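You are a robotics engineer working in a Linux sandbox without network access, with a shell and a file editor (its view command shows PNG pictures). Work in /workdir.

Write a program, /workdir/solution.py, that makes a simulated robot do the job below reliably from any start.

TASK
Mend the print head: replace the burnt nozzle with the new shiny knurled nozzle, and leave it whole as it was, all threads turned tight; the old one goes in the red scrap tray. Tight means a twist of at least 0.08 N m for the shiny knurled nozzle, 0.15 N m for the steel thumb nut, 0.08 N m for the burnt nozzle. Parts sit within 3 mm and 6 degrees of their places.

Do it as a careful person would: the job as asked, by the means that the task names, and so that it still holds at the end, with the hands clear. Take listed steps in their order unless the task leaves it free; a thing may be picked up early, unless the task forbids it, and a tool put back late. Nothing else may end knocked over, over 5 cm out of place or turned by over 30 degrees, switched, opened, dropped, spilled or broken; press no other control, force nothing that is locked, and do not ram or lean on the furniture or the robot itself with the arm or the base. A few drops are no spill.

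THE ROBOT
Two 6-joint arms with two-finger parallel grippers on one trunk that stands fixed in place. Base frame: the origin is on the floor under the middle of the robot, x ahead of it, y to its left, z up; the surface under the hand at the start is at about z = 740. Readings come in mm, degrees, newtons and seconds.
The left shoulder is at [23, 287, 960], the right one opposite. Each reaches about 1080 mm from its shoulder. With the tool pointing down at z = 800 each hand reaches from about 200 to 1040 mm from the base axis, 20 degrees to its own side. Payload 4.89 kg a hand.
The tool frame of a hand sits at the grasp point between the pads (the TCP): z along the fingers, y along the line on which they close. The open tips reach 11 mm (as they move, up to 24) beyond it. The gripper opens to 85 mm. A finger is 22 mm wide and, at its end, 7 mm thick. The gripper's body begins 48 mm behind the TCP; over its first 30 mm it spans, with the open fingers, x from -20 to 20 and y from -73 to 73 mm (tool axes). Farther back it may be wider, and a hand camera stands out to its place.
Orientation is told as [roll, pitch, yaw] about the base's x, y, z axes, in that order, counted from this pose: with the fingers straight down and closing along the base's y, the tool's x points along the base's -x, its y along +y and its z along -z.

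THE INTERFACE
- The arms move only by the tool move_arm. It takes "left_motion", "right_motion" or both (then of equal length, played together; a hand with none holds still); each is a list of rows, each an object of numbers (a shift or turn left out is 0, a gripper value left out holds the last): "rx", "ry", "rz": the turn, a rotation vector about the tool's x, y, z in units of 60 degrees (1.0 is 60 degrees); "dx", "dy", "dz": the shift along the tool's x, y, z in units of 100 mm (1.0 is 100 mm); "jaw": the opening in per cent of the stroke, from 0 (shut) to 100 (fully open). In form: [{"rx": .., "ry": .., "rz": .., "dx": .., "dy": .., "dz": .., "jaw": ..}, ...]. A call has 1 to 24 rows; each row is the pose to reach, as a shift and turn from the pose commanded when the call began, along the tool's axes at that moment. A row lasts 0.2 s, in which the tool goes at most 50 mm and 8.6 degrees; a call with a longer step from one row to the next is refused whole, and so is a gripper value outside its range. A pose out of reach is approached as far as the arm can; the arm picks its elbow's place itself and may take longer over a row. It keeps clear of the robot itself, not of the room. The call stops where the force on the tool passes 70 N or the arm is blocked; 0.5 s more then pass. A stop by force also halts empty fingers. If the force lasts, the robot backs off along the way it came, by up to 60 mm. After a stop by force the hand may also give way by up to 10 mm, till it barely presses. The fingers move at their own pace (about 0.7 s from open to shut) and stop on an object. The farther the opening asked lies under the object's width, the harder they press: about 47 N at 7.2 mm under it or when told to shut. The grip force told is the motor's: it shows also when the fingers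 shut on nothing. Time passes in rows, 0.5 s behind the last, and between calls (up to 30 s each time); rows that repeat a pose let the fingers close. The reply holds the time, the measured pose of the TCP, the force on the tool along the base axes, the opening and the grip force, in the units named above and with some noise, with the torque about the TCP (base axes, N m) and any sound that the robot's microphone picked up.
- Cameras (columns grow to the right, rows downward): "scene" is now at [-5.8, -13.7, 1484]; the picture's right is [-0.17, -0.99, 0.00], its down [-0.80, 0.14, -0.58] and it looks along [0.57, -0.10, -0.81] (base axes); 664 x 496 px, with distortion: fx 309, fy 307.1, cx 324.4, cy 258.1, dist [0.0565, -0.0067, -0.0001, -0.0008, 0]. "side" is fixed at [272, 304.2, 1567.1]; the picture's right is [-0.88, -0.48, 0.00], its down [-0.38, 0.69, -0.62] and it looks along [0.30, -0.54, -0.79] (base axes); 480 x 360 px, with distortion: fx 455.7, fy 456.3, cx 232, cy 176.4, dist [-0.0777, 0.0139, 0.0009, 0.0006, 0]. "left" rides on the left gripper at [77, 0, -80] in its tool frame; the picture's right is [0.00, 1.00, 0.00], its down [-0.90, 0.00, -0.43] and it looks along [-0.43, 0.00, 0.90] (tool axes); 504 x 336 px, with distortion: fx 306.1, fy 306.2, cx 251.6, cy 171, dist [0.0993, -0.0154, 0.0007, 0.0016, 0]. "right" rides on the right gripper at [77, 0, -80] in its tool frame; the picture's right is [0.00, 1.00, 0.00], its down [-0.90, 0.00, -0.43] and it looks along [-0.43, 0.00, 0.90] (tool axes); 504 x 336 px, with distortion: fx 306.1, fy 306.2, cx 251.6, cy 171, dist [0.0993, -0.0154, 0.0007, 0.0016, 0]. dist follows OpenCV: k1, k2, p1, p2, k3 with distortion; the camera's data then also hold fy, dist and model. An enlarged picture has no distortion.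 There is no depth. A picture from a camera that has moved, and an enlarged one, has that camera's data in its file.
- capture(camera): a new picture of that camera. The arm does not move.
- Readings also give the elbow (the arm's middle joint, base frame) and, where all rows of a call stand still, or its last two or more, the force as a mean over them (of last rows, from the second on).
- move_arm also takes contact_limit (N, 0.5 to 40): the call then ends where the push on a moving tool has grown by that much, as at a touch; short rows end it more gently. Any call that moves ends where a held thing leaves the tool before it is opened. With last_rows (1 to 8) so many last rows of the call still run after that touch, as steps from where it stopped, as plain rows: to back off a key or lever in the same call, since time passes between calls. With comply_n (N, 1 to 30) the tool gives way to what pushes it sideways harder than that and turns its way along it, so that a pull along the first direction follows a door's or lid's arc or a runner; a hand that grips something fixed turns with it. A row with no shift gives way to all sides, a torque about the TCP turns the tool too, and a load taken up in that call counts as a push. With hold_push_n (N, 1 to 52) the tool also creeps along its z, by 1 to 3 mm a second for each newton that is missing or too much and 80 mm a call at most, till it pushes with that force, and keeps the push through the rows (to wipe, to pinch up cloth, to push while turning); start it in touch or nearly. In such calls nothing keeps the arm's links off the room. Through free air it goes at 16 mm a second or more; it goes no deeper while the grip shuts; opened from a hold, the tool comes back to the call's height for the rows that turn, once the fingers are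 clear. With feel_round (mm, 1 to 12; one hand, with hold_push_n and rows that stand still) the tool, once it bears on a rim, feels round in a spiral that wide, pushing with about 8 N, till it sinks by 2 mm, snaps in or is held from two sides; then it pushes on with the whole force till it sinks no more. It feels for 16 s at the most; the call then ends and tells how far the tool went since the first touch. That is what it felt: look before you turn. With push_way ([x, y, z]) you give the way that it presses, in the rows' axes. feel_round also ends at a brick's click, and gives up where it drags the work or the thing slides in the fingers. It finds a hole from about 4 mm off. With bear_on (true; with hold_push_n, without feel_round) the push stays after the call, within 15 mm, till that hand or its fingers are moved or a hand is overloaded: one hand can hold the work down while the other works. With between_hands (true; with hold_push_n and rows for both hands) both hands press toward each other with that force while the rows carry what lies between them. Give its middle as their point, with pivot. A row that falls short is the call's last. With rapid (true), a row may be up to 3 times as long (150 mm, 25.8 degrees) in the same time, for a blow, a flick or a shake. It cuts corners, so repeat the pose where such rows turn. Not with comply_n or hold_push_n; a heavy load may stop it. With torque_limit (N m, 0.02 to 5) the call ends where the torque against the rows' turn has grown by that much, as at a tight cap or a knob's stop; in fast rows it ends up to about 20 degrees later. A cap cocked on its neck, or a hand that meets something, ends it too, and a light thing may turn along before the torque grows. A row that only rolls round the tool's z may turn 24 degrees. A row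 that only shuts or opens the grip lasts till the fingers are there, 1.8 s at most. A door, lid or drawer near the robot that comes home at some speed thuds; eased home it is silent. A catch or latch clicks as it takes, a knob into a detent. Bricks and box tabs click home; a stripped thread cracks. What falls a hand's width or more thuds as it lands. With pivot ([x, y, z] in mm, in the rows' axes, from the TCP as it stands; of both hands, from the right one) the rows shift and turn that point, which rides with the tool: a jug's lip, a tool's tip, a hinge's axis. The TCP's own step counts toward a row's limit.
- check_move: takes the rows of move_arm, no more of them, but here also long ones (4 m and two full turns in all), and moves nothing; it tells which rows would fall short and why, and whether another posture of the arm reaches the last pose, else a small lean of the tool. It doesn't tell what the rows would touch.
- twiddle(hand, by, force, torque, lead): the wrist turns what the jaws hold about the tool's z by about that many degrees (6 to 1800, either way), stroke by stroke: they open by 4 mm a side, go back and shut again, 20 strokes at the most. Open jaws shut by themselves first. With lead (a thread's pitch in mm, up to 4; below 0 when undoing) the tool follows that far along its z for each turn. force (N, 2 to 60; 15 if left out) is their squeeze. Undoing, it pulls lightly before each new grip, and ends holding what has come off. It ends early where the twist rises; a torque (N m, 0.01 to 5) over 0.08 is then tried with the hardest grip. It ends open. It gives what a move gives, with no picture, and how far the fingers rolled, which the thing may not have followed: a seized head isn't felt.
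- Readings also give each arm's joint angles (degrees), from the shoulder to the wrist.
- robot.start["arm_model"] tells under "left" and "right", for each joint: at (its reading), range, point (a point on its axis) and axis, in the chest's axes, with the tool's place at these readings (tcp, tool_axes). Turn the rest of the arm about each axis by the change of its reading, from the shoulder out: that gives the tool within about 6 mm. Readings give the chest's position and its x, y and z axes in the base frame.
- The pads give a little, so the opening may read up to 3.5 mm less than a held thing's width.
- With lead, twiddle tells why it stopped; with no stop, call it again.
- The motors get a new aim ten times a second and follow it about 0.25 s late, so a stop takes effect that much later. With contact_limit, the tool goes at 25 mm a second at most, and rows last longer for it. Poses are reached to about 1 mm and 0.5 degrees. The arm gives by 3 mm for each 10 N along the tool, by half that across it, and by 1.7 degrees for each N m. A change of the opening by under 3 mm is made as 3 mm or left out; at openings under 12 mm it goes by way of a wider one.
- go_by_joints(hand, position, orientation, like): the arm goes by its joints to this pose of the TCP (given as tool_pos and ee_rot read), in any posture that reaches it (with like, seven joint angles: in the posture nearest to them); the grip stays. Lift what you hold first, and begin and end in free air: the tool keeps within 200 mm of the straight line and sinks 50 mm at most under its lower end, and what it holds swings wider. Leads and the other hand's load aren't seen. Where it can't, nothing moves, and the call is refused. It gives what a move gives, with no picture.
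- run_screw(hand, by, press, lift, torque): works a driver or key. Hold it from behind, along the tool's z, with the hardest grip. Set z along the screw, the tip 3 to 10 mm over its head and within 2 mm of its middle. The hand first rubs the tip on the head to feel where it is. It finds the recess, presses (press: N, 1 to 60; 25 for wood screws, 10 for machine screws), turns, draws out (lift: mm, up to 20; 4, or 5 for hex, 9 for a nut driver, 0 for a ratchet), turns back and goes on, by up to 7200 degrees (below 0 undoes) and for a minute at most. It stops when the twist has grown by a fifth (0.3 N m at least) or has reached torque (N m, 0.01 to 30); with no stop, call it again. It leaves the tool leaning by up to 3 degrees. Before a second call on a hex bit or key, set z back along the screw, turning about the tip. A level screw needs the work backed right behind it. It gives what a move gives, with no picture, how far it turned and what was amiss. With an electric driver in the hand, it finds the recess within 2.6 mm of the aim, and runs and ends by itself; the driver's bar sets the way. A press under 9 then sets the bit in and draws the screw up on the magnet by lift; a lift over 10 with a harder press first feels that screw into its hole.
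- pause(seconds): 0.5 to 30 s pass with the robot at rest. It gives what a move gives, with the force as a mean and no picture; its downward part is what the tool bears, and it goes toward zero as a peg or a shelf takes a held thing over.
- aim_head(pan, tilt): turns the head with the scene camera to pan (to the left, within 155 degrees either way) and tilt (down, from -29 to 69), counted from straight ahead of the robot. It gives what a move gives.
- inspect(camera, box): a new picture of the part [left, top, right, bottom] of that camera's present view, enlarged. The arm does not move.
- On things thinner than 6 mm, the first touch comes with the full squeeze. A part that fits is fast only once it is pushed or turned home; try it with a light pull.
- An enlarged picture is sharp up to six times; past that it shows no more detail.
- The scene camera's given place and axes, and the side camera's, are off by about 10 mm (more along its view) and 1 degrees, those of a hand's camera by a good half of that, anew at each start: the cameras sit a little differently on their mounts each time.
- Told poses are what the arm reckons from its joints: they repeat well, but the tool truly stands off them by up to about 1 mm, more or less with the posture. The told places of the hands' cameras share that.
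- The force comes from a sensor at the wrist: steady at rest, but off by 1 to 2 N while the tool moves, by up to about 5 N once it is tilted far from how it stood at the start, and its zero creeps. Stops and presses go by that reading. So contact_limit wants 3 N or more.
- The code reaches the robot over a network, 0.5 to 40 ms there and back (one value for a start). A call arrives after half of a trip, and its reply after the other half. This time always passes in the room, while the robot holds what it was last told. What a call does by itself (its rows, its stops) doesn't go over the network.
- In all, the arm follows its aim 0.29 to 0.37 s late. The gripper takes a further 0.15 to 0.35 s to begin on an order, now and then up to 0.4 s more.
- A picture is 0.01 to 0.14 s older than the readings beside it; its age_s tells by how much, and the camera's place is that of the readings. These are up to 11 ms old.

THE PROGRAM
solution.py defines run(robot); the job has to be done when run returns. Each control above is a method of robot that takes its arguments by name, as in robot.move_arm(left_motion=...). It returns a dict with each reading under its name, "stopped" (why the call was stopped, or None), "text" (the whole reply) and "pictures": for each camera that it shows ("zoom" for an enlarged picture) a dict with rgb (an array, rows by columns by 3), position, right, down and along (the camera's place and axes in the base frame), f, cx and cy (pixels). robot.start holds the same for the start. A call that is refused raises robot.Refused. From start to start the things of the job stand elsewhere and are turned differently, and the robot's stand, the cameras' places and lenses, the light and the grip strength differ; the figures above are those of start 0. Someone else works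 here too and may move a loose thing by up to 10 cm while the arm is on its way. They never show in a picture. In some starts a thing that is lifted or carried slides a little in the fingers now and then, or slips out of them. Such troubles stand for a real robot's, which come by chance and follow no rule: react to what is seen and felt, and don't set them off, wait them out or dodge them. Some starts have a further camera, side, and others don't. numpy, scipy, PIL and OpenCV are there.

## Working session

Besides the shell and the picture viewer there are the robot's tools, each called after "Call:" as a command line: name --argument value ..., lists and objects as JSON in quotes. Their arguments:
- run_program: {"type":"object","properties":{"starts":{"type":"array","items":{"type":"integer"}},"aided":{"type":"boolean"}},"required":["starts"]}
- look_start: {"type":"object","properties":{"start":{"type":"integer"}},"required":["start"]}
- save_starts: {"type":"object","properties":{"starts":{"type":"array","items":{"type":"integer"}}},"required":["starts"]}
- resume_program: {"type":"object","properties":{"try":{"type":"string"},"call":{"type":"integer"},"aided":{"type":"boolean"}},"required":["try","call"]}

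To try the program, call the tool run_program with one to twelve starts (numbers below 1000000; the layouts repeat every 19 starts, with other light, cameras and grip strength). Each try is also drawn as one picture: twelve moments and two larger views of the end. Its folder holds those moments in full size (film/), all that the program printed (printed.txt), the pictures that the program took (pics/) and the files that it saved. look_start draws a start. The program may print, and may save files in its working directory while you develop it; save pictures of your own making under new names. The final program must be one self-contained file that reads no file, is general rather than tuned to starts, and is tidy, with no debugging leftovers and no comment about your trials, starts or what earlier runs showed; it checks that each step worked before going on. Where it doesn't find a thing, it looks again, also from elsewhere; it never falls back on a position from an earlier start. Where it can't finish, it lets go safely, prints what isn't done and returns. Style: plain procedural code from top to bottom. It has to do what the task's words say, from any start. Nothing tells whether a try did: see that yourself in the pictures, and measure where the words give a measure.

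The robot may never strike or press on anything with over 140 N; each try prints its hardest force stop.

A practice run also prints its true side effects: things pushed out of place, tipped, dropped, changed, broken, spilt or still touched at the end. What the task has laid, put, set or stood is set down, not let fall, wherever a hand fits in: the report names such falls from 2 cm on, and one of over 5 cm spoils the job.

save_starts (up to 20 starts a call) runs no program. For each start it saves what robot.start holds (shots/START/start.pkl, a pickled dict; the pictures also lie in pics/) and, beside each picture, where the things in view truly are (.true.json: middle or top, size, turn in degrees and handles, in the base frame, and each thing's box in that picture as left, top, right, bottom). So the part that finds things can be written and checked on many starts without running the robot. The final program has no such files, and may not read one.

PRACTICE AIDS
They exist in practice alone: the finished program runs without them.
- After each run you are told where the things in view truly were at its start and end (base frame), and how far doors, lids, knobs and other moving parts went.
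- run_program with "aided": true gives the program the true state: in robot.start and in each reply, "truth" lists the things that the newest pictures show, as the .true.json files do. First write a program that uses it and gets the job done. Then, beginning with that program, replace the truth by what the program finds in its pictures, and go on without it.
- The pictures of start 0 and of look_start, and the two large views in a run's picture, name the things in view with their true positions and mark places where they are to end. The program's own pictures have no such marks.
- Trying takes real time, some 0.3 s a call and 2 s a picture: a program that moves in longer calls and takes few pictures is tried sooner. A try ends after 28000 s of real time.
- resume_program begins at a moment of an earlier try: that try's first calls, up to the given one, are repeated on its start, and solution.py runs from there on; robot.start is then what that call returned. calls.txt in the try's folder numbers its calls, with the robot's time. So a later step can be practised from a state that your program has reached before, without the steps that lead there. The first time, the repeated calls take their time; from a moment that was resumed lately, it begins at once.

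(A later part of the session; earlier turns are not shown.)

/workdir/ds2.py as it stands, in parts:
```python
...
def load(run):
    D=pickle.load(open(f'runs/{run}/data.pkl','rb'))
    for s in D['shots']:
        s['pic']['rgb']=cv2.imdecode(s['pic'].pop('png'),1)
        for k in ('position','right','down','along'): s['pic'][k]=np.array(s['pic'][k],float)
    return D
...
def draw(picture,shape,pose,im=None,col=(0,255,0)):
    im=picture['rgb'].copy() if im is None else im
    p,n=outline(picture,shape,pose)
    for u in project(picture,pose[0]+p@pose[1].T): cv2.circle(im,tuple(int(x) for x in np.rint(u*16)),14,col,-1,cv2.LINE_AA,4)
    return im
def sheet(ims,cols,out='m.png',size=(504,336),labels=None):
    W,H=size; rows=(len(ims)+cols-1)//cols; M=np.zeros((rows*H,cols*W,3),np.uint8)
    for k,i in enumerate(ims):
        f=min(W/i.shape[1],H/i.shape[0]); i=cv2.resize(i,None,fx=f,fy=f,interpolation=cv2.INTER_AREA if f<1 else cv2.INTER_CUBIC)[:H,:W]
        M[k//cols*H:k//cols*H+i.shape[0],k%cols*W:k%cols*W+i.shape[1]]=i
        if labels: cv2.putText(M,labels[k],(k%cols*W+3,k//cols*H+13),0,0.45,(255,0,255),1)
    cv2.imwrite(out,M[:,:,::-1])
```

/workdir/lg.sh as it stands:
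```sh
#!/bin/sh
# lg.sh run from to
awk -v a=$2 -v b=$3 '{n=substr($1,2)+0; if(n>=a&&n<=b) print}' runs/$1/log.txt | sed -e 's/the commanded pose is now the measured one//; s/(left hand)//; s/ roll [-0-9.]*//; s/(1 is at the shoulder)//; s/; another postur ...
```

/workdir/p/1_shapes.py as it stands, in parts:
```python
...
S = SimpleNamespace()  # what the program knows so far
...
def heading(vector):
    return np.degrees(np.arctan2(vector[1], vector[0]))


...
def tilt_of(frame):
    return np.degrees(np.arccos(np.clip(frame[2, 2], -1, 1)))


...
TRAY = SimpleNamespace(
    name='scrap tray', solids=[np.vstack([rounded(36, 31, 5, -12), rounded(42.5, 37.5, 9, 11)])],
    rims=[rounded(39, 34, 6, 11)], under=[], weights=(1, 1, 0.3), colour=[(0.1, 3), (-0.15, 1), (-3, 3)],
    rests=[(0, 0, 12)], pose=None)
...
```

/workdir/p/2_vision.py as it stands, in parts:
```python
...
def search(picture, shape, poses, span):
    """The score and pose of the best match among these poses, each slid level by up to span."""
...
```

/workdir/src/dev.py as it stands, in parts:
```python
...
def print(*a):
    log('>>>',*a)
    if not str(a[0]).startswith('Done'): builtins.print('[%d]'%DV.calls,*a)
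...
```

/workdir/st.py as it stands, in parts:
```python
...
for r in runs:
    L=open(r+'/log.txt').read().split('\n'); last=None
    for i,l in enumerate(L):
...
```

Call:
run_program --starts '[38,39,41,44,45,48,52,55]' --aided true

```text
start 38: the program ran to its end; ended at 2109 s after 748 calls; force stops 0; side effects: none; picture: runs/038_start38/film.png
truly, at the start (base frame, mm): cooling duct middle [565.0, -60.0, 824.0], turned -90.0 degrees; shiny knurled nozzle middle [604.0, -88.0, 753.0], turned -50.0 degrees; silicone sock middle [565.0, -37.0, 831.0], turned -90.0 degrees; steel thumb nut middle [565.0, -91.0, 826.0], turned -90.0 degrees; burnt nozzle middle [565.0, -37.0, 831.0], turned -90.0 degrees; red scrap tray top [463.0, -44.0, 744.0], turned 38.0 degrees; sun gear middle [492.0, -280.0, 776.0], turned -90.0 degrees; scrap tray middle [463.0, -44.0, 752.0], turned 38.0 degrees; planet gear middle [423.0, -245.0, 751.0], turned -90.0 degrees; print head leaflet middle [817.0, -123.0, 873.0], turned -86.0 degrees; planet gear middle [423.0, -320.0, 751.0], turned -79.0 degrees; ring gear middle [610.0, -290.0, 746.0], turned -90.0 degrees; hand crank middle [490.0, -377.0, 757.0], turned -94.0 degrees; nozzle stand middle [450.0, -145.0, 752.0], turned -90.0 degrees; planet gear middle [423.0, -395.0, 751.0], turned -68.0 degrees
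truly, at the end (base frame, mm): cooling duct middle [565.0, -60.0, 824.0], turned -90.0 degrees; shiny knurled nozzle middle [565.0, -37.0, 831.0], turned 94.0 degrees; silicone sock middle [565.0, -37.0, 831.0], turned 30.0 degrees; steel thumb nut middle [565.0, -91.0, 826.0], turned -82.0 degrees; burnt nozzle middle [462.0, -44.0, 761.0], turned 78.0 degrees; red scrap tray top [463.0, -44.0, 744.0], turned 38.0 degrees; scrap tray middle [463.0, -44.0, 752.0], turned 38.0 degrees; nozzle stand middle [450.0, -145.0, 752.0], turned -90.0 degrees; planet gear middle [423.0, -245.0, 751.0], turned -90.0 degrees; sun gear middle [492.0, -280.0, 776.0], turned -90.0 degrees; skate bearing middle [420.0, -579.0, 755.0], turned -90.0 degrees; planet gear middle [423.0, -320.0, 751.0], turned -79.0 degrees; skate bearing middle [420.0, -633.0, 755.0], turned -90.0 degrees; ring gear middle [610.0, -290.0, 746.0], turned -90.0 degrees; shaft cap middle [490.0, -550.0, 747.0], turned 90.0 degrees; brass thumb nut middle [495.0, -615.0, 748.0], turned 90.0 degrees
[381] Could not put on the cooling duct: the fingers did not pass around the cooling duct.
[436] Could not put on the cooling duct: the fingers did not pass around the cooling duct.
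[491] Could not put on the cooling duct: the fingers did not pass around the cooling duct.
[541] Could not put on the cooling duct: the fingers did not pass around the cooling duct.
[591] Could not put on the cooling duct: the fingers did not pass around the cooling duct.

start 39: the program ran to its end; ended at 1227 s after 338 calls; force stops 0; side effects: none; picture: runs/038_start39/film.png
truly, at the start (base frame, mm): cooling duct middle [615.0, 90.0, 824.0], turned -90.0 degrees; shiny knurled nozzle middle [489.0, 79.0, 747.0], turned 51.0 degrees; silicone sock middle [615.0, 113.0, 831.0], turned -90.0 degrees; steel thumb nut middle [615.0, 59.0, 826.0], turned -90.0 degrees; burnt nozzle middle [615.0, 113.0, 831.0], turned -90.0 degrees; red scrap tray top [495.0, 180.0, 744.0], turned -90.0 degrees; sun gear middle [542.0, -130.0, 776.0], turned -90.0 degrees; planet gear middle [473.0, -95.0, 751.0], turned -90.0 degrees; nozzle stand middle [500.0, 5.0, 752.0], turned -90.0 degrees; planet gear middle [473.0, -170.0, 751.0], turned -79.0 degrees; ring gear middle [660.0, -140.0, 746.0], turned -90.0 degrees; hand crank middle [540.0, -227.0, 757.0], turned -94.0 degrees; planet gear middle [473.0, -245.0, 751.0], turned -68.0 degrees; scrap tray middle [495.0, 180.0, 752.0], turned -90.0 degrees; gearbox base middle [655.0, -326.0, 769.0], turned -90.0 degrees; print head leaflet middle [898.0, 26.0, 873.0], turned -87.0 degrees
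truly, at the end (base frame, mm): cooling duct middle [615.0, 90.0, 824.0], turned -90.0 degrees; shiny knurled nozzle middle [615.0, 113.0, 831.0], turned 76.0 degrees; silicone sock middle [615.0, 113.0, 831.0], turned 144.0 degrees; steel thumb nut middle [615.0, 59.0, 826.0], turned -122.0 degrees; burnt nozzle middle [496.0, 180.0, 761.0], turned -30.0 degrees; red scrap tray top [495.0, 180.0, 744.0], turned -90.0 degrees; scrap tray middle [495.0, 180.0, 752.0], turned -90.0 degrees; nozzle stand middle [500.0, 5.0, 752.0], turned -90.0 degrees; planet gear middle [473.0, -95.0, 751.0], turned -90.0 degrees; skate bearing middle [470.0, -483.0, 755.0], turned -90.0 degrees; bearing stand middle [470.0, -510.0, 748.0], turned -90.0 degrees; sun gear middle [542.0, -130.0, 776.0], turned -90.0 degrees; skate bearing middle [470.0, -429.0, 755.0], turned -90.0 degrees; brass thumb nut middle [545.0, -525.0, 748.0], turned 90.0 degrees; brass thumb nut middle [545.0, -465.0, 748.0], turned 90.0 degrees; planet gear middle [473.0, -170.0, 751.0], turned -79.0 degrees

start 41: the program ran to its end; ended at 1193 s after 332 calls; force stops 0; side effects: none; picture: runs/038_start41/film.png
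truly, at the start (base frame, mm): cooling duct middle [615.0, -10.0, 824.0], turned -90.0 degrees; shiny knurled nozzle middle [567.0, -96.0, 747.0], turned 179.0 degrees; silicone sock middle [615.0, 13.0, 831.0], turned -90.0 degrees; steel thumb nut middle [615.0, -41.0, 826.0], turned -90.0 degrees; burnt nozzle middle [615.0, 13.0, 831.0], turned -90.0 degrees; red scrap tray top [632.0, 106.0, 744.0], turned -90.0 degrees; sun gear middle [542.0, -230.0, 776.0], turned -90.0 degrees; scrap tray middle [632.0, 106.0, 752.0], turned -90.0 degrees; planet gear middle [473.0, -195.0, 751.0], turned -90.0 degrees; planet gear middle [473.0, -270.0, 751.0], turned -79.0 degrees; nozzle stand middle [500.0, -95.0, 752.0], turned -90.0 degrees; hand crank middle [540.0, -327.0, 757.0], turned -94.0 degrees; ring gear middle [660.0, -240.0, 746.0], turned -90.0 degrees; planet gear middle [473.0, -345.0, 751.0], turned -68.0 degrees
truly, at the end (base frame, mm): cooling duct middle [616.0, -9.0, 824.0], turned -91.0 degrees; shiny knurled nozzle middle [615.0, 13.0, 831.0], turned 63.0 degrees; silicone sock middle [615.0, 13.0, 831.0], turned -91.0 degrees; steel thumb nut middle [615.0, -41.0, 826.0], turned -90.0 degrees; burnt nozzle middle [633.0, 108.0, 761.0], turned -18.0 degrees; red scrap tray top [632.0, 106.0, 744.0], turned -90.0 degrees; scrap tray middle [632.0, 106.0, 752.0], turned -90.0 degrees; print head leaflet middle [866.0, -75.0, 873.0], turned -92.0 degrees; nozzle stand middle [500.0, -95.0, 752.0], turned -90.0 degrees; skate bearing middle [470.0, -583.0, 755.0], turned -90.0 degrees; skate bearing middle [470.0, -529.0, 755.0], turned -90.0 degrees; bearing stand middle [470.0, -610.0, 748.0], turned -90.0 degrees; brass thumb nut middle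 [545.0, -565.0, 748.0], turned 90.0 degrees; shaft cap middle [540.0, -500.0, 747.0], turned 90.0 degrees; brass thumb nut middle [545.0, -625.0, 748.0], turned 90.0 degrees; sun gear middle [542.0, -230.0, 776.0], turned -90.0 degrees

start 44: the program ran to its end; ended at 1286 s after 391 calls; force stops 0; side effects: none; picture: runs/038_start44/film.png
truly, at the start (base frame, mm): cooling duct middle [515.0, 140.0, 824.0], turned -90.0 degrees; shiny knurled nozzle middle [370.0, 106.0, 747.0], turned 146.0 degrees; silicone sock middle [515.0, 163.0, 831.0], turned -90.0 degrees; steel thumb nut middle [515.0, 109.0, 826.0], turned -90.0 degrees; burnt nozzle middle [515.0, 163.0, 831.0], turned -90.0 degrees; red scrap tray top [395.0, 230.0, 744.0], turned -90.0 degrees; sun gear middle [442.0, -80.0, 776.0], turned -90.0 degrees; planet gear middle [373.0, -45.0, 751.0], turned -90.0 degrees; ring gear middle [560.0, -90.0, 746.0], turned -90.0 degrees; planet gear middle [373.0, -120.0, 751.0], turned -79.0 degrees; hand crank middle [440.0, -177.0, 757.0], turned -94.0 degrees; nozzle stand middle [400.0, 55.0, 752.0], turned -90.0 degrees; planet gear middle [373.0, -195.0, 751.0], turned -68.0 degrees; gearbox base middle [555.0, -276.0, 769.0], turned -90.0 degrees
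truly, at the end (base frame, mm): cooling duct middle [515.0, 140.0, 824.0], turned -90.0 degrees; shiny knurled nozzle middle [515.0, 163.0, 831.0], turned 133.0 degrees; silicone sock middle [515.0, 163.0, 831.0], turned -150.0 degrees; steel thumb nut middle [515.0, 109.0, 826.0], turned 115.0 degrees; burnt nozzle middle [395.0, 230.0, 761.0], turned -30.0 degrees; red scrap tray top [395.0, 230.0, 744.0], turned -90.0 degrees; scrap tray middle [395.0, 230.0, 752.0], turned -90.0 degrees; nozzle stand middle [400.0, 55.0, 752.0], turned -90.0 degrees; planet gear middle [373.0, -45.0, 751.0], turned -90.0 degrees; brass thumb nut middle [445.0, -475.0, 748.0], turned 90.0 degrees; skate bearing middle [370.0, -433.0, 755.0], turned -90.0 degrees; sun gear middle [442.0, -80.0, 776.0], turned -90.0 degrees; bearing stand middle [370.0, -460.0, 748.0], turned -90.0 degrees; brass thumb nut middle [445.0, -415.0, 748.0], turned 90.0 degrees; skate bearing middle [370.0, -379.0, 755.0], turned -90.0 degrees; three-armed cover middle [559.0, -477.0, 751.0], turned -82.0 degrees

start 45: the program ran to its end; ended at 1286 s after 372 calls; force stops 0; side effects: none; picture: runs/038_start45/film.png
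truly, at the start (base frame, mm): cooling duct middle [615.0, -60.0, 824.0], turned -90.0 degrees; shiny knurled nozzle middle [671.0, -171.0, 747.0], turned -101.0 degrees; silicone sock middle [615.0, -37.0, 831.0], turned -90.0 degrees; steel thumb nut middle [615.0, -91.0, 826.0], turned -90.0 degrees; burnt nozzle middle [615.0, -37.0, 831.0], turned -90.0 degrees; red scrap tray top [712.0, -43.0, 744.0], turned -103.0 degrees; sun gear middle [542.0, -280.0, 776.0], turned -90.0 degrees; planet gear middle [473.0, -245.0, 751.0], turned -90.0 degrees; planet gear middle [473.0, -320.0, 751.0], turned -79.0 degrees; planet gear middle [473.0, -395.0, 751.0], turned -68.0 degrees; hand crank middle [540.0, -377.0, 757.0], turned -94.0 degrees; nozzle stand middle [500.0, -145.0, 752.0], turned -90.0 degrees; ring gear middle [660.0, -290.0, 746.0], turned -90.0 degrees; gearbox base middle [655.0, -476.0, 769.0], turned -90.0 degrees
truly, at the end (base frame, mm): cooling duct middle [616.0, -59.0, 824.0], turned -90.0 degrees; shiny knurled nozzle middle [615.0, -37.0, 831.0], turned 57.0 degrees; silicone sock middle [615.0, -37.0, 831.0], turned -90.0 degrees; steel thumb nut middle [615.0, -91.0, 826.0], turned 168.0 degrees; burnt nozzle middle [712.0, -43.0, 761.0], turned -44.0 degrees; red scrap tray top [712.0, -43.0, 744.0], turned -103.0 degrees; scrap tray middle [712.0, -43.0, 752.0], turned -103.0 degrees; print head leaflet middle [884.0, -117.0, 873.0], turned -90.0 degrees; nozzle stand middle [500.0, -145.0, 752.0], turned -90.0 degrees; ring gear middle [660.0, -290.0, 746.0], turned -90.0 degrees; sun gear middle [542.0, -280.0, 776.0], turned -90.0 degrees; skate bearing middle [470.0, -579.0, 755.0], turned -90.0 degrees; skate bearing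 middle [470.0, -633.0, 755.0], turned -90.0 degrees; planet gear middle [473.0, -245.0, 751.0], turned -90.0 degrees; bearing stand middle [470.0, -660.0, 748.0], turned -90.0 degrees; shaft cap middle [540.0, -550.0, 747.0], turned 90.0 degrees
[295] Could not screw on the thumb nut: stopped in row 11 (left hand): the held thing left the tool; the commanded pose is now the measured one.
[313] Could not screw on the thumb nut: stopped in row 3 (left hand): the held thing left the tool; the commanded pose is now the measured one.

start 48: the program ran to its end; ended at 1173 s after 345 calls; force stops 0; side effects: none; picture: runs/038_start48/film.png
truly, at the start (base frame, mm): cooling duct middle [665.0, 90.0, 824.0], turned -90.0 degrees; shiny knurled nozzle middle [616.0, 206.0, 747.0], turned -2.0 degrees; silicone sock middle [665.0, 113.0, 831.0], turned -90.0 degrees; steel thumb nut middle [665.0, 59.0, 826.0], turned -90.0 degrees; burnt nozzle middle [665.0, 113.0, 831.0], turned -90.0 degrees; red scrap tray top [532.0, 123.0, 744.0], turned 75.0 degrees; sun gear middle [592.0, -130.0, 776.0], turned -90.0 degrees; planet gear middle [523.0, -95.0, 751.0], turned -90.0 degrees; planet gear middle [523.0, -170.0, 751.0], turned -79.0 degrees; hand crank middle [590.0, -227.0, 757.0], turned -94.0 degrees; planet gear middle [523.0, -245.0, 751.0], turned -68.0 degrees; nozzle stand middle [550.0, 5.0, 752.0], turned -90.0 degrees; ring gear middle [710.0, -140.0, 746.0], turned -90.0 degrees; scrap tray middle [532.0, 123.0, 752.0], turned 75.0 degrees; gearbox base middle [705.0, -326.0, 769.0], turned -90.0 degrees
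truly, at the end (base frame, mm): cooling duct middle [665.0, 90.0, 824.0], turned -91.0 degrees; shiny knurled nozzle middle [665.0, 113.0, 831.0], turned 75.0 degrees; silicone sock middle [665.0, 113.0, 831.0], turned -98.0 degrees; steel thumb nut middle [665.0, 59.0, 826.0], turned -124.0 degrees; burnt nozzle middle [532.0, 123.0, 761.0], turned 72.0 degrees; red scrap tray top [532.0, 123.0, 744.0], turned 75.0 degrees; scrap tray middle [532.0, 123.0, 752.0], turned 75.0 degrees; nozzle stand middle [550.0, 5.0, 752.0], turned -90.0 degrees; planet gear middle [523.0, -95.0, 751.0], turned -90.0 degrees; sun gear middle [592.0, -130.0, 776.0], turned -90.0 degrees; planet gear middle [523.0, -170.0, 751.0], turned -79.0 degrees; skate bearing middle [520.0, -483.0, 755.0], turned -90.0 degrees; bearing stand middle [520.0, -510.0, 748.0], turned -90.0 degrees; ring gear middle [710.0, -140.0, 746.0], turned -90.0 degrees; skate bearing middle [520.0, -429.0, 755.0], turned -90.0 degrees; brass thumb nut middle [595.0, -525.0, 748.0], turned 90.0 degrees

start 52: the program ran to its end; ended at 1208 s after 337 calls; force stops 0; side effects: none; picture: runs/038_start52/film.png
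truly, at the start (base frame, mm): cooling duct middle [565.0, -10.0, 824.0], turned -90.0 degrees; shiny knurled nozzle middle [619.0, -122.0, 747.0], turned -40.0 degrees; silicone sock middle [565.0, 13.0, 831.0], turned -90.0 degrees; steel thumb nut middle [565.0, -41.0, 826.0], turned -90.0 degrees; red scrap tray top [445.0, 80.0, 744.0], turned -90.0 degrees; ring gear middle [610.0, -240.0, 746.0], turned -90.0 degrees; sun gear middle [492.0, -230.0, 776.0], turned -90.0 degrees; hand crank middle [490.0, -327.0, 757.0], turned -94.0 degrees; gearbox base middle [605.0, -426.0, 769.0], turned -90.0 degrees; planet gear middle [423.0, -270.0, 751.0], turned -79.0 degrees; planet gear middle [423.0, -345.0, 751.0], turned -68.0 degrees; planet gear middle [423.0, -195.0, 751.0], turned -90.0 degrees; shaft cap middle [490.0, -500.0, 747.0], turned 90.0 degrees; gearbox leaflet middle [829.0, -515.0, 873.0], turned -90.0 degrees; print head leaflet middle [823.0, -72.0, 873.0], turned -86.0 degrees; nozzle stand middle [450.0, -95.0, 752.0], turned -90.0 degrees
truly, at the end (base frame, mm): cooling duct middle [565.0, -9.0, 824.0], turned -90.0 degrees; shiny knurled nozzle middle [565.0, 13.0, 831.0], turned 64.0 degrees; silicone sock middle [565.0, 13.0, 831.0], turned -76.0 degrees; steel thumb nut middle [565.0, -41.0, 826.0], turned -10.0 degrees; burnt nozzle middle [447.0, 80.0, 761.0], turned -14.0 degrees; red scrap tray top [445.0, 80.0, 744.0], turned -90.0 degrees; scrap tray middle [445.0, 80.0, 752.0], turned -90.0 degrees; nozzle stand middle [450.0, -95.0, 752.0], turned -90.0 degrees; skate bearing middle [420.0, -583.0, 755.0], turned -90.0 degrees; skate bearing middle [420.0, -529.0, 755.0], turned -90.0 degrees; planet gear middle [423.0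, -195.0, 751.0], turned -90.0 degrees; bearing stand middle [420.0, -610.0, 748.0], turned -90.0 degrees; brass thumb nut middle [495.0, -565.0, 748.0], turned 90.0 degrees; sun gear middle [492.0, -230.0, 776.0], turned -90.0 degrees; brass thumb nut middle [495.0, -625.0, 748.0], turned 90.0 degrees; shaft cap middle [490.0, -500.0, 747.0], turned 90.0 degrees

start 55: the program ran to its end; ended at 1211 s after 333 calls; force stops 0; side effects: none; picture: runs/038_start55/film.png
truly, at the start (base frame, mm): cooling duct middle [665.0, -60.0, 824.0], turned -90.0 degrees; shiny knurled nozzle middle [557.0, -65.0, 747.0], turned -150.0 degrees; silicone sock middle [665.0, -37.0, 831.0], turned -90.0 degrees; steel thumb nut middle [665.0, -91.0, 826.0], turned -90.0 degrees; burnt nozzle middle [665.0, -37.0, 831.0], turned -90.0 degrees; red scrap tray top [758.0, -93.0, 744.0], turned 169.0 degrees; sun gear middle [592.0, -280.0, 776.0], turned -90.0 degrees; hand crank middle [590.0, -377.0, 757.0], turned -94.0 degrees; ring gear middle [710.0, -290.0, 746.0], turned -90.0 degrees; planet gear middle [523.0, -320.0, 751.0], turned -79.0 degrees; planet gear middle [523.0, -395.0, 751.0], turned -68.0 degrees; gearbox base middle [705.0, -476.0, 769.0], turned -90.0 degrees; planet gear middle [523.0, -245.0, 751.0], turned -90.0 degrees; shaft cap middle [590.0, -550.0, 747.0], turned 90.0 degrees; nozzle stand middle [550.0, -145.0, 752.0], turned -90.0 degrees; skate bearing middle [520.0, -579.0, 755.0], turned -90.0 degrees
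truly, at the end (base frame, mm): cooling duct middle [665.0, -59.0, 824.0], turned -90.0 degrees; shiny knurled nozzle middle [665.0, -37.0, 831.0], turned 74.0 degrees; silicone sock middle [665.0, -37.0, 831.0], turned -151.0 degrees; steel thumb nut middle [665.0, -91.0, 826.0], turned -18.0 degrees; burnt nozzle middle [757.0, -93.0, 761.0], turned 76.0 degrees; red scrap tray top [758.0, -93.0, 744.0], turned 169.0 degrees; scrap tray middle [758.0, -93.0, 752.0], turned 169.0 degrees; print head leaflet middle [929.0, -115.0, 873.0], turned -90.0 degrees; ring gear middle [710.0, -290.0, 746.0], turned -90.0 degrees; nozzle stand middle [550.0, -145.0, 752.0], turned -90.0 degrees; sun gear middle [592.0, -280.0, 776.0], turned -90.0 degrees; planet gear middle [523.0, -245.0, 751.0], turned -90.0 degrees; skate bearing middle [520.0, -579.0, 755.0], turned -90.0 degrees; skate bearing middle [520.0, -633.0, 755.0], turned -90.0 degrees; planet gear middle [523.0, -320.0, 751.0], turned -79.0 degrees; bearing stand middle [520.0, -660.0, 748.0], turned -90.0 degrees
```

```bash
cd /workdir && ./lg.sh 038_start38 40 440 185 | grep -v "twiddle\|proof\|likely\|survey"
```

```text
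[49 81] >>> Done: find and measure the head.
[62 289] check_hold True [-0. -0. -22.39] pitch 0.7 yaw -0.0 w 21.2 gf 51 q[0.62 0.63] err [-0.52 0.18 2.21] tt 1
[63 289] first_in_reach score 63.2 hand [-26.14 88.24 31.47] angles [300. 0. -0.72] 
[70 309] move_arm stopped in row 5 : touch F [-0.6, -0.2, 0.0] M 0.01 w 21.2 z 773.6
[70 309] release nut low 1.9 at [-25.44 141.82 -76.99]
[78 319] examine:nut [-26. 88. 2.] -> [-25.15 87.69 9.26] tilt 3.6 az -94 yaw -2.1 q[0.49 0.24 0.20] err [0.09 0.94 0.97] tt 0
[78 319] >>> Done: take off the nut.
[89 338] check_hold True [0. -0. -17.1] pitch -1.2 yaw 0.1 w 40.0 gf 51 q[0.58 0.58] err [0.52 0.02 0.32] tt 0
[90 338] first_in_reach score 66.5 hand [53.82 96.31 28.12] angles [120. 0. 1.22] 
[96 354] move_arm stopped in row 5 : touch F [-0.4, -0.3, -0.5] M 0.0 w 40.0 z 768.9
[96 354] release duct low 0.5 at [54.65 96.02 -73.39]
[105 373] examine:duct [66. 76. 0.] -> [54.46 95.42 11.02] tilt 1.6 az 16 yaw 121.0 q[0.51 0.30] err [-0.65 0.12 0.57] tt 0
[105 373] >>> Done: take off the duct.
[110 387] move_arm heard: pop F [-0.5, -0.3, -0.4] M -0.01 w 26.1 z 883.8
[114 391] check_hold True [-0. -0. -19.57] pitch 0.0 yaw 0.0 w 26.1 gf 52 q[] err [0.17 -0.1 0.58] tt 0
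[115 391] first_in_reach score 58.3 hand [-12. -132. 31.58] angles [60. 0. 0.] 
[121 408] move_arm stopped in row 6 : touch F [-0.3, 0.4, 1.0] M 0.02 w 26.1 z 772.1
[121 408] release sock low 0.3 at [-12.1 -132.06 -77.67]
[129 420] examine:sock [-12. -132. 0.] -> [-12.15 -132.5 12.36] tilt 0.5 az 121 yaw 9.0 q[0.80 0.35] err [0.07 -0.33 1.21] tt 0
[129 420] >>> Done: take off the sock.
[133 426] examine:scrap tray [-116. -24. 0.] -> None q[0.27] 
[135 429] examine:scrap tray [-262. 96. 0.] -> None q[] 
[137 433] examine:scrap tray [44. -234. 0.] -> None q[] 
[150 457] examine:scrap tray [-114. -24. 0.] -> None q[0.40] 
[152 459] examine:scrap tray [-264. 94. 0.] -> None q[] 
[154 463] examine:scrap tray [44. -234. 0.] -> None q[] 
[156 467] examine:scrap tray [186. 76. 0.] -> None q[] 
[168 489] examine:scrap tray [-102. -2. 0.] -> [-102.44 -6.89 15.24] tilt 1.0 az 100 yaw 37.7 q[0.46] err [-0.21 0.27 2.94] tt 0
[180 636] still_there:scrap tray True q[0.49] err [0.19 -0.34 2.94] tt 0
[181 636] check_hold True [-0.01 -0.05 -18.88] pitch 2.5 yaw -0.3 w 14.8 gf 52 q[0.74 0.76] err [-0.86 -0.7 1.77] tt 1
[182 636] first_in_reach score 28.2 hand [-101.48 -8.12 46.63] angles [135. 0. -2.54] 
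[187 649] move_arm stopped in row 7 : touch F [0.1, -0.5, 0.5] M 0.01 w 14.8 z 784.9
[187 649] release burnt nozzle low 5.3 at [-101.82 -7.55 -68.67]
[195 660] examine:burnt nozzle [-102. -8. 5.] -> [-103.31 -6.45 25.5 ] tilt 0.9 az -171 yaw -8.8 q[0.28 0.64] err [-0.02 0.72 0.45] tt 0
[195 660] >>> Done: put the burnt nozzle in the scrap tray.
[197 663] examine:new nozzle [32. 58. 0.] -> None q[] 
[199 665] examine:new nozzle [0. 62. 0.] -> None q[] 
[204 679] examine:new nozzle [38. -50. 0.] -> [41.64 -47.88 13.18] tilt 89.1 az 39 yaw 104.1 q[0.63 0.45] err [-0.41 0.59 0.31] tt 90
[205 679] first_in_reach score 23.6 hand [33.26 -78.75 34.46] angles [-30. 0. 20.] [0.5 0.87 0. ]
[211 701] push_clear:new nozzle F [0.1, -0.8, 0.6]
[218 717] examine:new nozzle [38. -51. 6.] -> [50.85 -36.31 7.69] tilt 94.3 az 30 yaw 148.2 q[0.61 0.46 0.25] err [0.41 -0.28 0.21] tt 96
[219 717] first_in_reach score 0.0 hand [55.1 -36.3 24.84] angles [-179.79 0. 0. ] [4.25 0. -17.15] pitch -94.3 yaw -62.0 gap 4.0
[223 725] still_there:new nozzle True q[0.67] err [0.51 -0.17 0.21] tt 96
[228 733] pick_up:new nozzle [4.04 0. -16.71] pitch -95.0 yaw -31.8 w 17.1 q[] err [-0.53 -0.12 -0.4 ] tt 96
[232 736] check_hold True [4.04 0. -16.71] pitch -94.1 yaw -37.3 w 17.1 gf 52 q[0.50 0.49] err [0.37 -0.18 -0.21] tt 96
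[233 736] first_in_reach score 80.5 hand [87.56 -49.41 24.34] angles [30. 0. 4.13] 
[239 757] move_arm stopped in row 6 : touch F [-0.6, 0.7, 0.5] M 0.02 w 17.1 z 764.9
[239 757] release new nozzle low 0.4 at [90.22 -48.4 -86.74]
[248 774] examine:new nozzle [93. -45. 0.] -> [90.12 -48.03 7.38] tilt 89.4 az -119 yaw -178.0 q[0.55 0.45] err [0.41 -0.15 0.54] tt 90
[249 774] first_in_reach score 10.4 hand [87.82 -52.18 25.03] angles [60.95 0. 0. ] [4.75 0. -17.65] pitch -89.4 yaw 121.0 gap 6.4
[254 788] still_there:new nozzle True q[0.73] err [0.39 -0.2 0.54] tt 90
[259 796] pick_up:new nozzle [4.47 0. -17.52] pitch -89.4 yaw 121.0 w 14.8 q[] err [0.11 -0.08 0.65] tt 90
[263 799] check_hold True [4.47 0. -17.52] pitch -92.2 yaw 21.8 w 14.8 gf 51 q[0.68 0.67] err [0.29 0.09 0.51] tt 90
[267 805] check_hold True [4.47 0. -17.52] pitch -91.5 yaw 23.2 w 14.8 gf 52 q[0.65 0.66] err [0.06 -0.14 0.55] tt 1
[269 809] move_arm stopped in row 11 : touch F [-0.3, -0.1, 1.5] M -0.15 w 14.5 z 843.0
[269 809] release new nozzle low 78.3 at [-0.13 0.11 4.35]
[282 936] tighten:new nozzle 
[289 950] examine:new nozzle [0. 0. 74.] -> [-0.15 -0.2 94.14] tilt 0.7 az -54 yaw 10.1 q[0.33 0.48] err [0.04 0.01 -0.91] tt 0
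[289 950] >>> Done: screw in the new nozzle.
[294 961] examine:sock [-12. -132. 0.] -> [-12.16 -132.62 12.24] tilt 0.6 az 115 yaw 24.9 q[0.78 0.36] err [0.07 -0.45 1.09] tt 0
[295 961] first_in_reach score 15.1 hand [-12.16 -132.62 31.82] angles [-60. 0. 0.] [-0. -0. -19.57] pitch -0.6 yaw 84.9 gap 18.4
[299 971] still_there:sock True q[0.82] err [-0.11 -0.38 1.09] tt 0
[304 978] pick_up:sock [0.22 0. -19.46] pitch -0.6 yaw 84.9 w 12.8 q[] err [0.07 0.68 1.49] tt 0
[310 986] check_hold True [0.22 0. -19.46] pitch -0.6 yaw 84.9 w 12.8 gf 52 q[] err [0.11 0.62 1.09] tt 0
[312 992] release sock low 79.0 at [0.41 0.04 1.14]
[319 1004] move_arm heard: snap F [-5.4, 4.8, 27.8] M 0.01 w 9.6 z 867.2
[329 1023] examine:sock [0. 0. 78.] -> [-0.08 0.01 90.39] tilt 0.2 az 119 yaw 25.7 q[0.76 0.37] err [0.15 0.17 0.24] tt 0
[329 1023] >>> Done: press on the sock.
[334 1038] examine:duct [66. 76. -1.] -> [54.47 95.53 11.21] tilt 2.3 az 14 yaw 121.2 q[0.48 0.28] err [-0.56 0.28 0.65] tt 0
[335 1038] first_in_reach score 39.0 hand [85.66 95.53 26.9 ] angles [-90. 0. 0.] [-1. 0. 0.]
[341 1060] push_clear:duct F [-0.5, 0.2, -0.1]
[347 1072] examine:duct [66. 76. -1.] -> [19.77 90.1 10.84] tilt 0.6 az 41 yaw 141.7 q[0.46 0.29 0.12 0.15 0.08] err [-0.19 0.2 0.5 ] tt 0
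[348 1072] first_in_reach score 33.7 hand [83.52 47.28 29.46] angles [50. 0. 20.] [-0.77 0.64 0. ]
[355 1100] push_clear:duct F [-0.1, 0.4, -0.2]
[361 1115] examine:duct [38. 76. -0.] -> [1.81 105.37 10.6 ] tilt 1.1 az 56 yaw 142.2 q[0.45 0.21] err [-0.04 -0.39 0.33] tt 0
[362 1115] first_in_reach score 24.8 hand [71.01 80.18 31.9 ] angles [-110. 0. 0.] [-0.94 0.34 0. ]
[368 1134] push_clear:duct F [-0.4, 0.3, 0.1]
[374 1147] examine:duct [20. 91. -1.] -> [0.99 105.81 11.86] tilt 1.7 az 57 yaw 142.2 q[0.41 0.24] err [0.14 0.04 1.62] tt 0
[375 1147] first_in_reach score -70.5 hand [-1.15 107.47 25.88] angles [-37.82 0. -20. ] [-2.25 0. -14.1 ] pitch 19.9 yaw -180.0 gap -6.3
[379 1156] still_there:duct True q[0.49] err [-0.08 0.11 1.62] tt 0
[381 1160] move_arm stopped in row 9 : touch F [0.3, 1.2, 0.0] M -0.06 w 54.5 z 776.1
[381 1160] >>> Could not put on the duct: the fingers did not pass around the duct.
[389 1175] examine:duct [19. 92. 0.] -> [1.01 105.75 11.39] tilt 1.9 az 45 yaw 142.3 q[0.45 0.27 0.11] err [0.18 0. 1. ] tt 0
[390 1175] first_in_reach score 24.3 hand [70.17 80.57 31.9 ] angles [-110. 0. 0.] [-0.94 0.34 0. ]
[396 1197] push_clear:duct F [0.2, 0.9, 0.0]
[402 1210] examine:duct [19. 92. -0.] -> [0.69 105.89 11.91] tilt 2.0 az 67 yaw 142.2 q[0.40 0.30] err [-0.15 0.13 1.81] tt 0
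[403 1210] first_in_reach score 25.2 hand [69.91 80.7 31.9 ] angles [-110. 0. 0.] [-0.94 0.34 0. ]
[409 1230] push_clear:duct F [-0.2, 0.2, 0.0]
[415 1242] examine:duct [19. 92. 0.] -> [0.3 106.28 10.97] tilt 1.7 az 42 yaw 142.4 q[0.44 0.29] err [0.5 0.58 0.55] tt 0
[416 1242] first_in_reach score 25.2 hand [69.49 81.1 31.9 ] angles [-110. 0. 0.] [-0.94 0.34 0. ]
[422 1263] push_clear:duct F [0.0, 0.5, -0.2]
[428 1275] examine:duct [18. 92. -1.] -> [-1.12 106.36 10.99] tilt 1.1 az 58 yaw 142.6 q[0.41 0.25] err [0.13 -0.29 0.74] tt 0
[429 1275] first_in_reach score -76.2 hand [-1.12 106.36 28.09] angles [142.55 0. 0. ] [-0. -0. -17.1] pitch 0.1 yaw 0.0 gap -7.2
[434 1290] still_there:duct True q[0.56] err [0.08 0.13 0.74] tt 0
[436 1293] move_arm stopped in row 9 : touch F [0.4, 0.8, 1.3] M 0.01 w 54.5 z 774.8
[436 1293] >>> Could not put on the duct: the fingers did not pass around the duct.
```

```bash
cd /workdir && ./lg.sh 038_start45 270 345 185
```

```text
[270 950] move_arm stopped in row 21 : touch F [-0.3, 0.2, 0.8] M 0.0 w 40.0 z 844.2
[270 950] release duct low 75.6 at [0.17 -0.24 1.97]
[278 966] examine:duct [-0. -23. 74.] -> [0.6 0.22 86.94] tilt 1.5 az 143 yaw 89.9 q[0.45 0.30] err [0.19 -1.02 3.3 ] tt 0
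[278 966] >>> Done: put on the duct.
[282 975] examine:nut [-90. -34. -0.] -> [-90.43 -34.22 9.45] tilt 3.0 az 30 yaw 2.1 q[0.55 0.24 0.25] err [-0.9 -0.8 1.45] tt 0
[283 975] first_in_reach score 15.5 hand [-90.43 -34.22 31.84] angles [40. 0. 0.] [-0. -0. -22.39] pitch 2.9 yaw -37.9 gap 15.7
[287 985] still_there:nut True q[0.60] err [-1. -1.15 1.45] tt 0
[292 993] pick_up:nut [0.25 0. -22.15] pitch 2.9 yaw -37.9 w 22.0 q[] err [-1.46 -0.53 0.65] tt 0
[295 999] move_arm heard: thud | stopped in row 11 : the held thing left the tool; F [-0.4, 0.0, 0.4] M -0.01 w 0.0 z 900.3
[295 999] >>> Could not screw on the nut: stopped in row 11 : the held thing left the tool; .
[301 1007] examine:nut [-91. -35. 0.] -> [-90.51 -35.09 9.19] tilt 2.5 az 83 yaw -15.7 q[0.52 0.26 0.23] err [0.08 -0.7 1.19] tt 0
[302 1007] first_in_reach score 14.9 hand [-90.51 -35.09 31.58] angles [-120. 0. 0.] [-0. -0. -22.39] pitch -2.3 yaw 104.3 gap 10.5
[307 1021] still_there:nut True q[0.47] err [0.01 -0.33 1.19] tt 0
[312 1029] pick_up:nut [-0.17 0. -22.11] pitch -2.3 yaw 104.3 w 21.5 q[] err [0.37 0.15 0.09] tt 0
[313 1030] move_arm heard: thud | stopped in row 3 : the held thing left the tool; F [0.0, -0.2, -0.1] M -0.02 w 0.0 z 856.8
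[313 1030] >>> Could not screw on the nut: stopped in row 3 : the held thing left the tool; .
[321 1042] examine:nut [-91. -35. 0.] -> [-91.38 -34.7 9.13] tilt 3.0 az 43 yaw 1.6 q[0.53 0.26 0.21] err [-0.84 -0.29 1.14] tt 0
[322 1042] first_in_reach score 15.7 hand [-91.38 -34.7 31.52] angles [40. 0. 0.] [-0. -0. -22.39] pitch 3.0 yaw -38.4 gap 15.5
[326 1051] still_there:nut True q[0.59] err [-0.88 -0.57 1.14] tt 0
[331 1059] pick_up:nut [-0.1 0. -22.87] pitch 3.0 yaw -38.4 w 22.0 q[] err [-1.12 0.31 0.73] tt 0
[338 1069] check_hold True [-0.1 0. -22.87] pitch -0.0 yaw -38.3 w 22.0 gf 52 q[0.64 0.63] err [-0.24 -1.25 1.03] tt 0
[340 1072] move_arm stopped in row 8 : touch F [-0.2, 0.2, 1.0] M -0.01 w 22.0 z 857.5
[340 1072] release nut low 85.1 at [0.07 -0.25 6.13]
```

```bash
cd /workdir && for r in runs/019* runs/02[0-5]* runs/038*; do grep -H "left the tool\|slipped\|has slid" $r/log.txt | grep ">>>" | sed -e 's/runs\///; s/\/log.txt//; s/(left hand)//; s/; the commanded.*//' | cut -c1-150; done; echo; for r in runs/01[456]*; do grep -H "left the tool" $r/printed.txt $r/log.txt 2>/dev/null| cut -c1-170; done; echo; grep -H "check_hold" runs/02[0-5]*/log.txt runs/038*/log.txt | python3 -c "
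import sys,re
for l in sys.stdin:
    m=re.search(r'err \[(.*?)\]',l); h=re.search(r'check_hold \w+ \[(.*?)\]',l)
    if m:
        e=[float(x) for x in m[1].split()]
        if abs(e[2])>3.2 or 'False' in l: print(l[5:170].strip())
"
```

```text
020_start14:[232 718] >>> Could not screw in the new nozzle: the new nozzle has slid in the fingers.
022_start0:[201 671] >>> Could not screw in the new nozzle: stopped in row 9 : the held thing left the tool
023_start0:[60 285] >>> Could not take off the thumb nut: stopped in row 9 : the held thing left the tool
023_start0:[371 1039] >>> Could not press on the silicone sock: stopped in row 2 : the held thing left the tool
023_start0:[385 1068] >>> Could not press on the silicone sock: stopped in row 2 : the held thing left the tool
023_start0:[423 1129] >>> Could not put on the cooling duct: stopped in row 6 : the held thing left the tool
023_start14:[239 825] >>> Could not press on the silicone sock: stopped in row 2 : the held thing left the tool
023_start14:[253 852] >>> Could not press on the silicone sock: stopped in row 2 : the held thing left the tool
024_start24:[339 1002] >>> Could not screw on the thumb nut: stopped in row 4 : the held thing left the tool
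024_start27:[275 955] >>> Could not screw on the thumb nut: stopped in row 2 : the held thing left the tool
025_start30:[488 1360] >>> Could not press on the silicone sock: stopped in row 2 : the held thing left the tool
025_start37:[481 1244] >>> Could not press on the silicone sock: stopped in row 4 : the held thing left the tool
025_start37:[518 1301] >>> Could not press on the silicone sock: stopped in row 3 : the held thing left the tool
038_start45:[295 999] >>> Could not screw on the thumb nut: stopped in row 11 : the held thing left the tool
038_start45:[313 1030] >>> Could not screw on the thumb nut: stopped in row 3 : the held thing left the tool

runs/015_start3/printed.txt:[58 257]     move_arm heard: thud | stopped in row 13 (left hand): the held thing left the tool; the commanded pose is now the measured one F 

020_start14/log.txt:[232 718] check_hold False [  1.61  -0.11 -24.77] pitch -35.1 roll 2.5 yaw -64.7 w 14.7 q[0.32 0.71] err [  8.03   0.27 -11.34] truetilt 132
020_start14/log.txt:[235 720] check_hold True [  2.35   0.02 -25.92] pitch -33.8 roll 2.4 yaw -64.3 w 14.7 q[0.69 0.71] err [  8.78   0.22 -12.65] truetilt 132
020_start14/log.txt:[242 734] check_hold True [  2.8   -0.22 -26.29] pitch -34.0 roll 3.0 yaw -64.4 w 14.7 q[0.69 0.68] err [  9.84  -0.37 -14.05] truetilt 166
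020_start14/log.txt:[248 745] check_hold True [  2.14  -0.15 -25.  ] pitch -40.3 roll 3.0 yaw -66.4 w 14.7 q[0.62 0.68] err [  9.2   -0.56 -11.78] truetilt 166
020_start14/log.txt:[341 885] check_hold False [  2.14  -0.15 -25.  ] pitch -40.3 roll 3.0 yaw -66.4 w 26.2 q[0.24 0.06 0.22] err [ 11.32  65.15 123.18] truetilt 90
020_start14/log.txt:[348 898] check_hold False [  2.14  -0.15 -25.  ] pitch -40.3 roll 3.0 yaw -66.4 w 26.2 q[0.04 0.19] err [-156.63 -279.23   61.65] truetilt 90
020_start14/log.txt:[354 909] check_hold False [  2.14  -0.15 -25.  ] pitch -40.3 roll 3.0 yaw -66.4 w 26.2 q[0.04 0.18] err [-153.67 -280.27   62.29] truetilt 90
020_start14/log.txt:[371 935] check_hold False [  2.14  -0.15 -25.  ] pitch -40.3 roll 3.0 yaw -66.4 w 26.2 q[0.29 0.07 0.19] err [ 10.53  66.03 123.75] truetilt 90
020_start14/log.txt:[378 949] check_hold False [  2.14  -0.15 -25.  ] pitch -40.3 roll 3.0 yaw -66.4 w 26.2 q[0.04 0.13] err [-154.68 -279.74   63.35] truetilt 90
020_start14/log.txt:[384 959] check_hold False [  2.14  -0.15 -25.  ] pitch -40.3 roll 3.0 yaw -66.4 w 26.2 q[0.05 0.14] err [-154.69 -279.15   63.34] truetilt 90
020_start14/log.txt:[390 969] check_hold False [  2.14  -0.15 -25.  ] pitch -40.3 roll 3.0 yaw -66.4 w 26.2 q[0.04 0.20] err [-154.34 -279.5    62.76] truetilt 90
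020_start14/log.txt:[396 980] check_hold False [  2.14  -0.15 -25.  ] pitch -40.3 roll 3.0 yaw -66.4 w 26.2 q[0.04 0.18] err [-155.28 -279.83   61.49] truetilt 90
020_start14/log.txt:[402 990] check_hold False [  2.14  -0.15 -25.  ] pitch -40.3 roll 3.0 yaw -66.4 w 26.2 q[0.05 0.19] err [-155.06 -279.43   61.54] truetilt 90
022_start0/log.txt:[134 545] check_hold True [  3.3    0.06 -24.5 ] pitch 1.9 roll 0.7 yaw -0.2 w 15.0 q[0.68 0.67] err [ 3.44 -0.06 -3.84] truetilt 1
022_start0/log.txt:[199 652] check_hold True [ -2.63  -0.06 -23.31] pitch 107.5 roll -0.2 yaw 139.0 w 15.0 q[0.69 0.69] err [ 3.47 -0.05 -4.43] truetilt 110
022_start14/log.txt:[168 581] check_hold True [ -4.31   0.25 -23.77] pitch -72.0 roll -0.6 yaw -176.6 w 14.7 q[0.67 0.67] err [ 3.26  0.29 -4.88] truetilt 70
023_start0/log.txt:[98 342] check_hold True [ -0.22   0.08 -23.81] pitch -9.8 roll -0.8 yaw 79.8 w 21.8 gf 47 q[0.45 0.52] err [-74.1   23.44 127.95] truetilt 0
023_start14/log.txt:[318 964] check_hold True [ -2.82  -0.   -14.66] pitch 20.2 roll -0.2 yaw 178.8 w 38.8 gf 48 q[0.48 0.45] err [ 41.36   6.7  -15.81] truetilt 20
023_start14/log.txt:[345 1007] check_hold True [  2.71   0.   -13.85] pitch -25.2 roll 1.2 yaw -179.3 w 39.9 gf 48 q[0.34 0.34] err [39.41 10.93 17.09] truetilt 20
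023_start14/log.txt:[373 1052] check_hold True [  3.53  -0.11 -16.65] pitch -23.8 roll 2.5 yaw -179.3 w 39.9 gf 48 q[0.35 0.37] err [ 39.52 -12.33  14.95] truetilt 2
024_start27/log.txt:[204 810] check_hold True [ -0.69   0.   -19.26] pitch 0.3 roll -0.5 yaw -112.6 w 15.5 gf 7 q[] err [ 0.28 -0.75  4.1 ] truetilt 1
025_start30/log.txt:[282 878] check_hold True [  6.24  -0.57 -15.76] pitch 72.5 roll -2.2 yaw -47.5 w 15.1 gf 45 q[0.52 0.55] err [-2.73 -0.98  3.96] truetilt 71
025_start37/log.txt:[251 747] check_hold True [  5.02   0.34 -13.33] pitch 89.2 roll -2.0 yaw -41.2 w 14.8 gf 45 q[0.33 0.62] err [-4.88  0.4   5.31] truetilt 91
025_start37/log.txt:[441 1178] check_hold True [  1.19  -0.   -15.48] pitch -60.7 roll 0.9 yaw 167.1 w 28.7 gf 45 q[] err [-0.64  0.47  3.23] truetilt 60
025_start37/log.txt:[483 1247] check_hold True [ -0.4  -0.  -19.2] pitch -0.1 roll 0.1 yaw 33.8 w 15.6 gf 9 q[] err [ 0.58 -0.55 10.55] truetilt 0
025_start37/log.txt:[520 1304] check_hold True [ -0.02   0.   -19.56] pitch -0.0 roll 0.1 yaw 26.6 w 16.0 gf 8 q[] err [0.25 0.34 8.38] truetilt 0grep: runs/021_start0/log.txt: No such file or directory
```

```bash
cd /workdir && cat > t36.py <<'E'
exec(open("ds2.py").read())
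D=load('038_start38'); ims=[];lab=[]
for m in D['maps'][:3]:
    bare=np.unpackbits(m['bare'])[:341*341].reshape(341,341)>0
    with warnings.catch_warnings():
        warnings.simplefilter('ignore'); c=np.nanmedian(m['colours'].astype(float),0)
    g=np.exp(c[...,2])-12; im=np.nan_to_num(np.dstack([np.exp(c[...,0]+c[...,2])-12,g,np.exp(c[...,1]+c[...,2])-12])).clip(0,255).astype(np.uint8)
    im[bare^ndimage.binary_erosion(bare)]=(0,255,0)
    ims.append(np.ascontiguousarray(im.transpose(1,0,2)[::-1,::-1])); lab.append(str(m['call']))
s0=D['shots'][0]; S.mount={k:s0['pic'][k]@s0['R'] for k in('right','down','along')}; S.mount['position']=(s0['pic']['position']-s0['tcp'])@s0['R']
def pic(s):
    p={**s['pic'],**{k:s['R']@v for k,v in S.mount.items()}}; p['position']=p['position']+s['tcp']; return p
for c in (133,150,168):
    s=[s for s in D['shots'] if s['call']<=c][-1]; S.mount_error=s['err']; n,q,p=s['fits'][0]
    print(c,q,p[0]-s['head'][0],tilt_of(p[1]),heading(p[1][:,0]),s['truth']['scrap tray'])
    ims.append(draw(pic(s),TRAY,p)); lab.append(str(c))
sheet(ims,3,size=(510,420),labels=lab)
E
timeout 100 python3 t36.py
```

```text
133 0.27174937298136553 [-100.44   -7.23   15.71] 6.35677248736602 40.35328835705277 {'name': 'scrap tray', 'centre': [463.0, -44.0, 752.0], 'size': [85.0, 75.0, 24.0], 'yaw': 38.0, 'tilt': 0, 'foot_top_z': [740.0, 764.0]}
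150 0.3971250637643522 [-104.58   -7.09    7.42] 3.4082032492789582 37.91661753693741 {'name': 'scrap tray', 'centre': [463.0, -44.0, 752.0], 'size': [85.0, 75.0, 24.0], 'yaw': 38.0, 'tilt': 0, 'foot_top_z': [740.0, 764.0]}
168 0.4579781212701385 [-102.44   -6.89   15.24] 0.997452275469309 37.74516321566403 {'name': 'scrap tray', 'centre': [463.0, -44.0, 752.0], 'size': [85.0, 75.0, 24.0], 'yaw': 38.0, 'tilt': 0, 'foot_top_z': [740.0, 764.0]}
```

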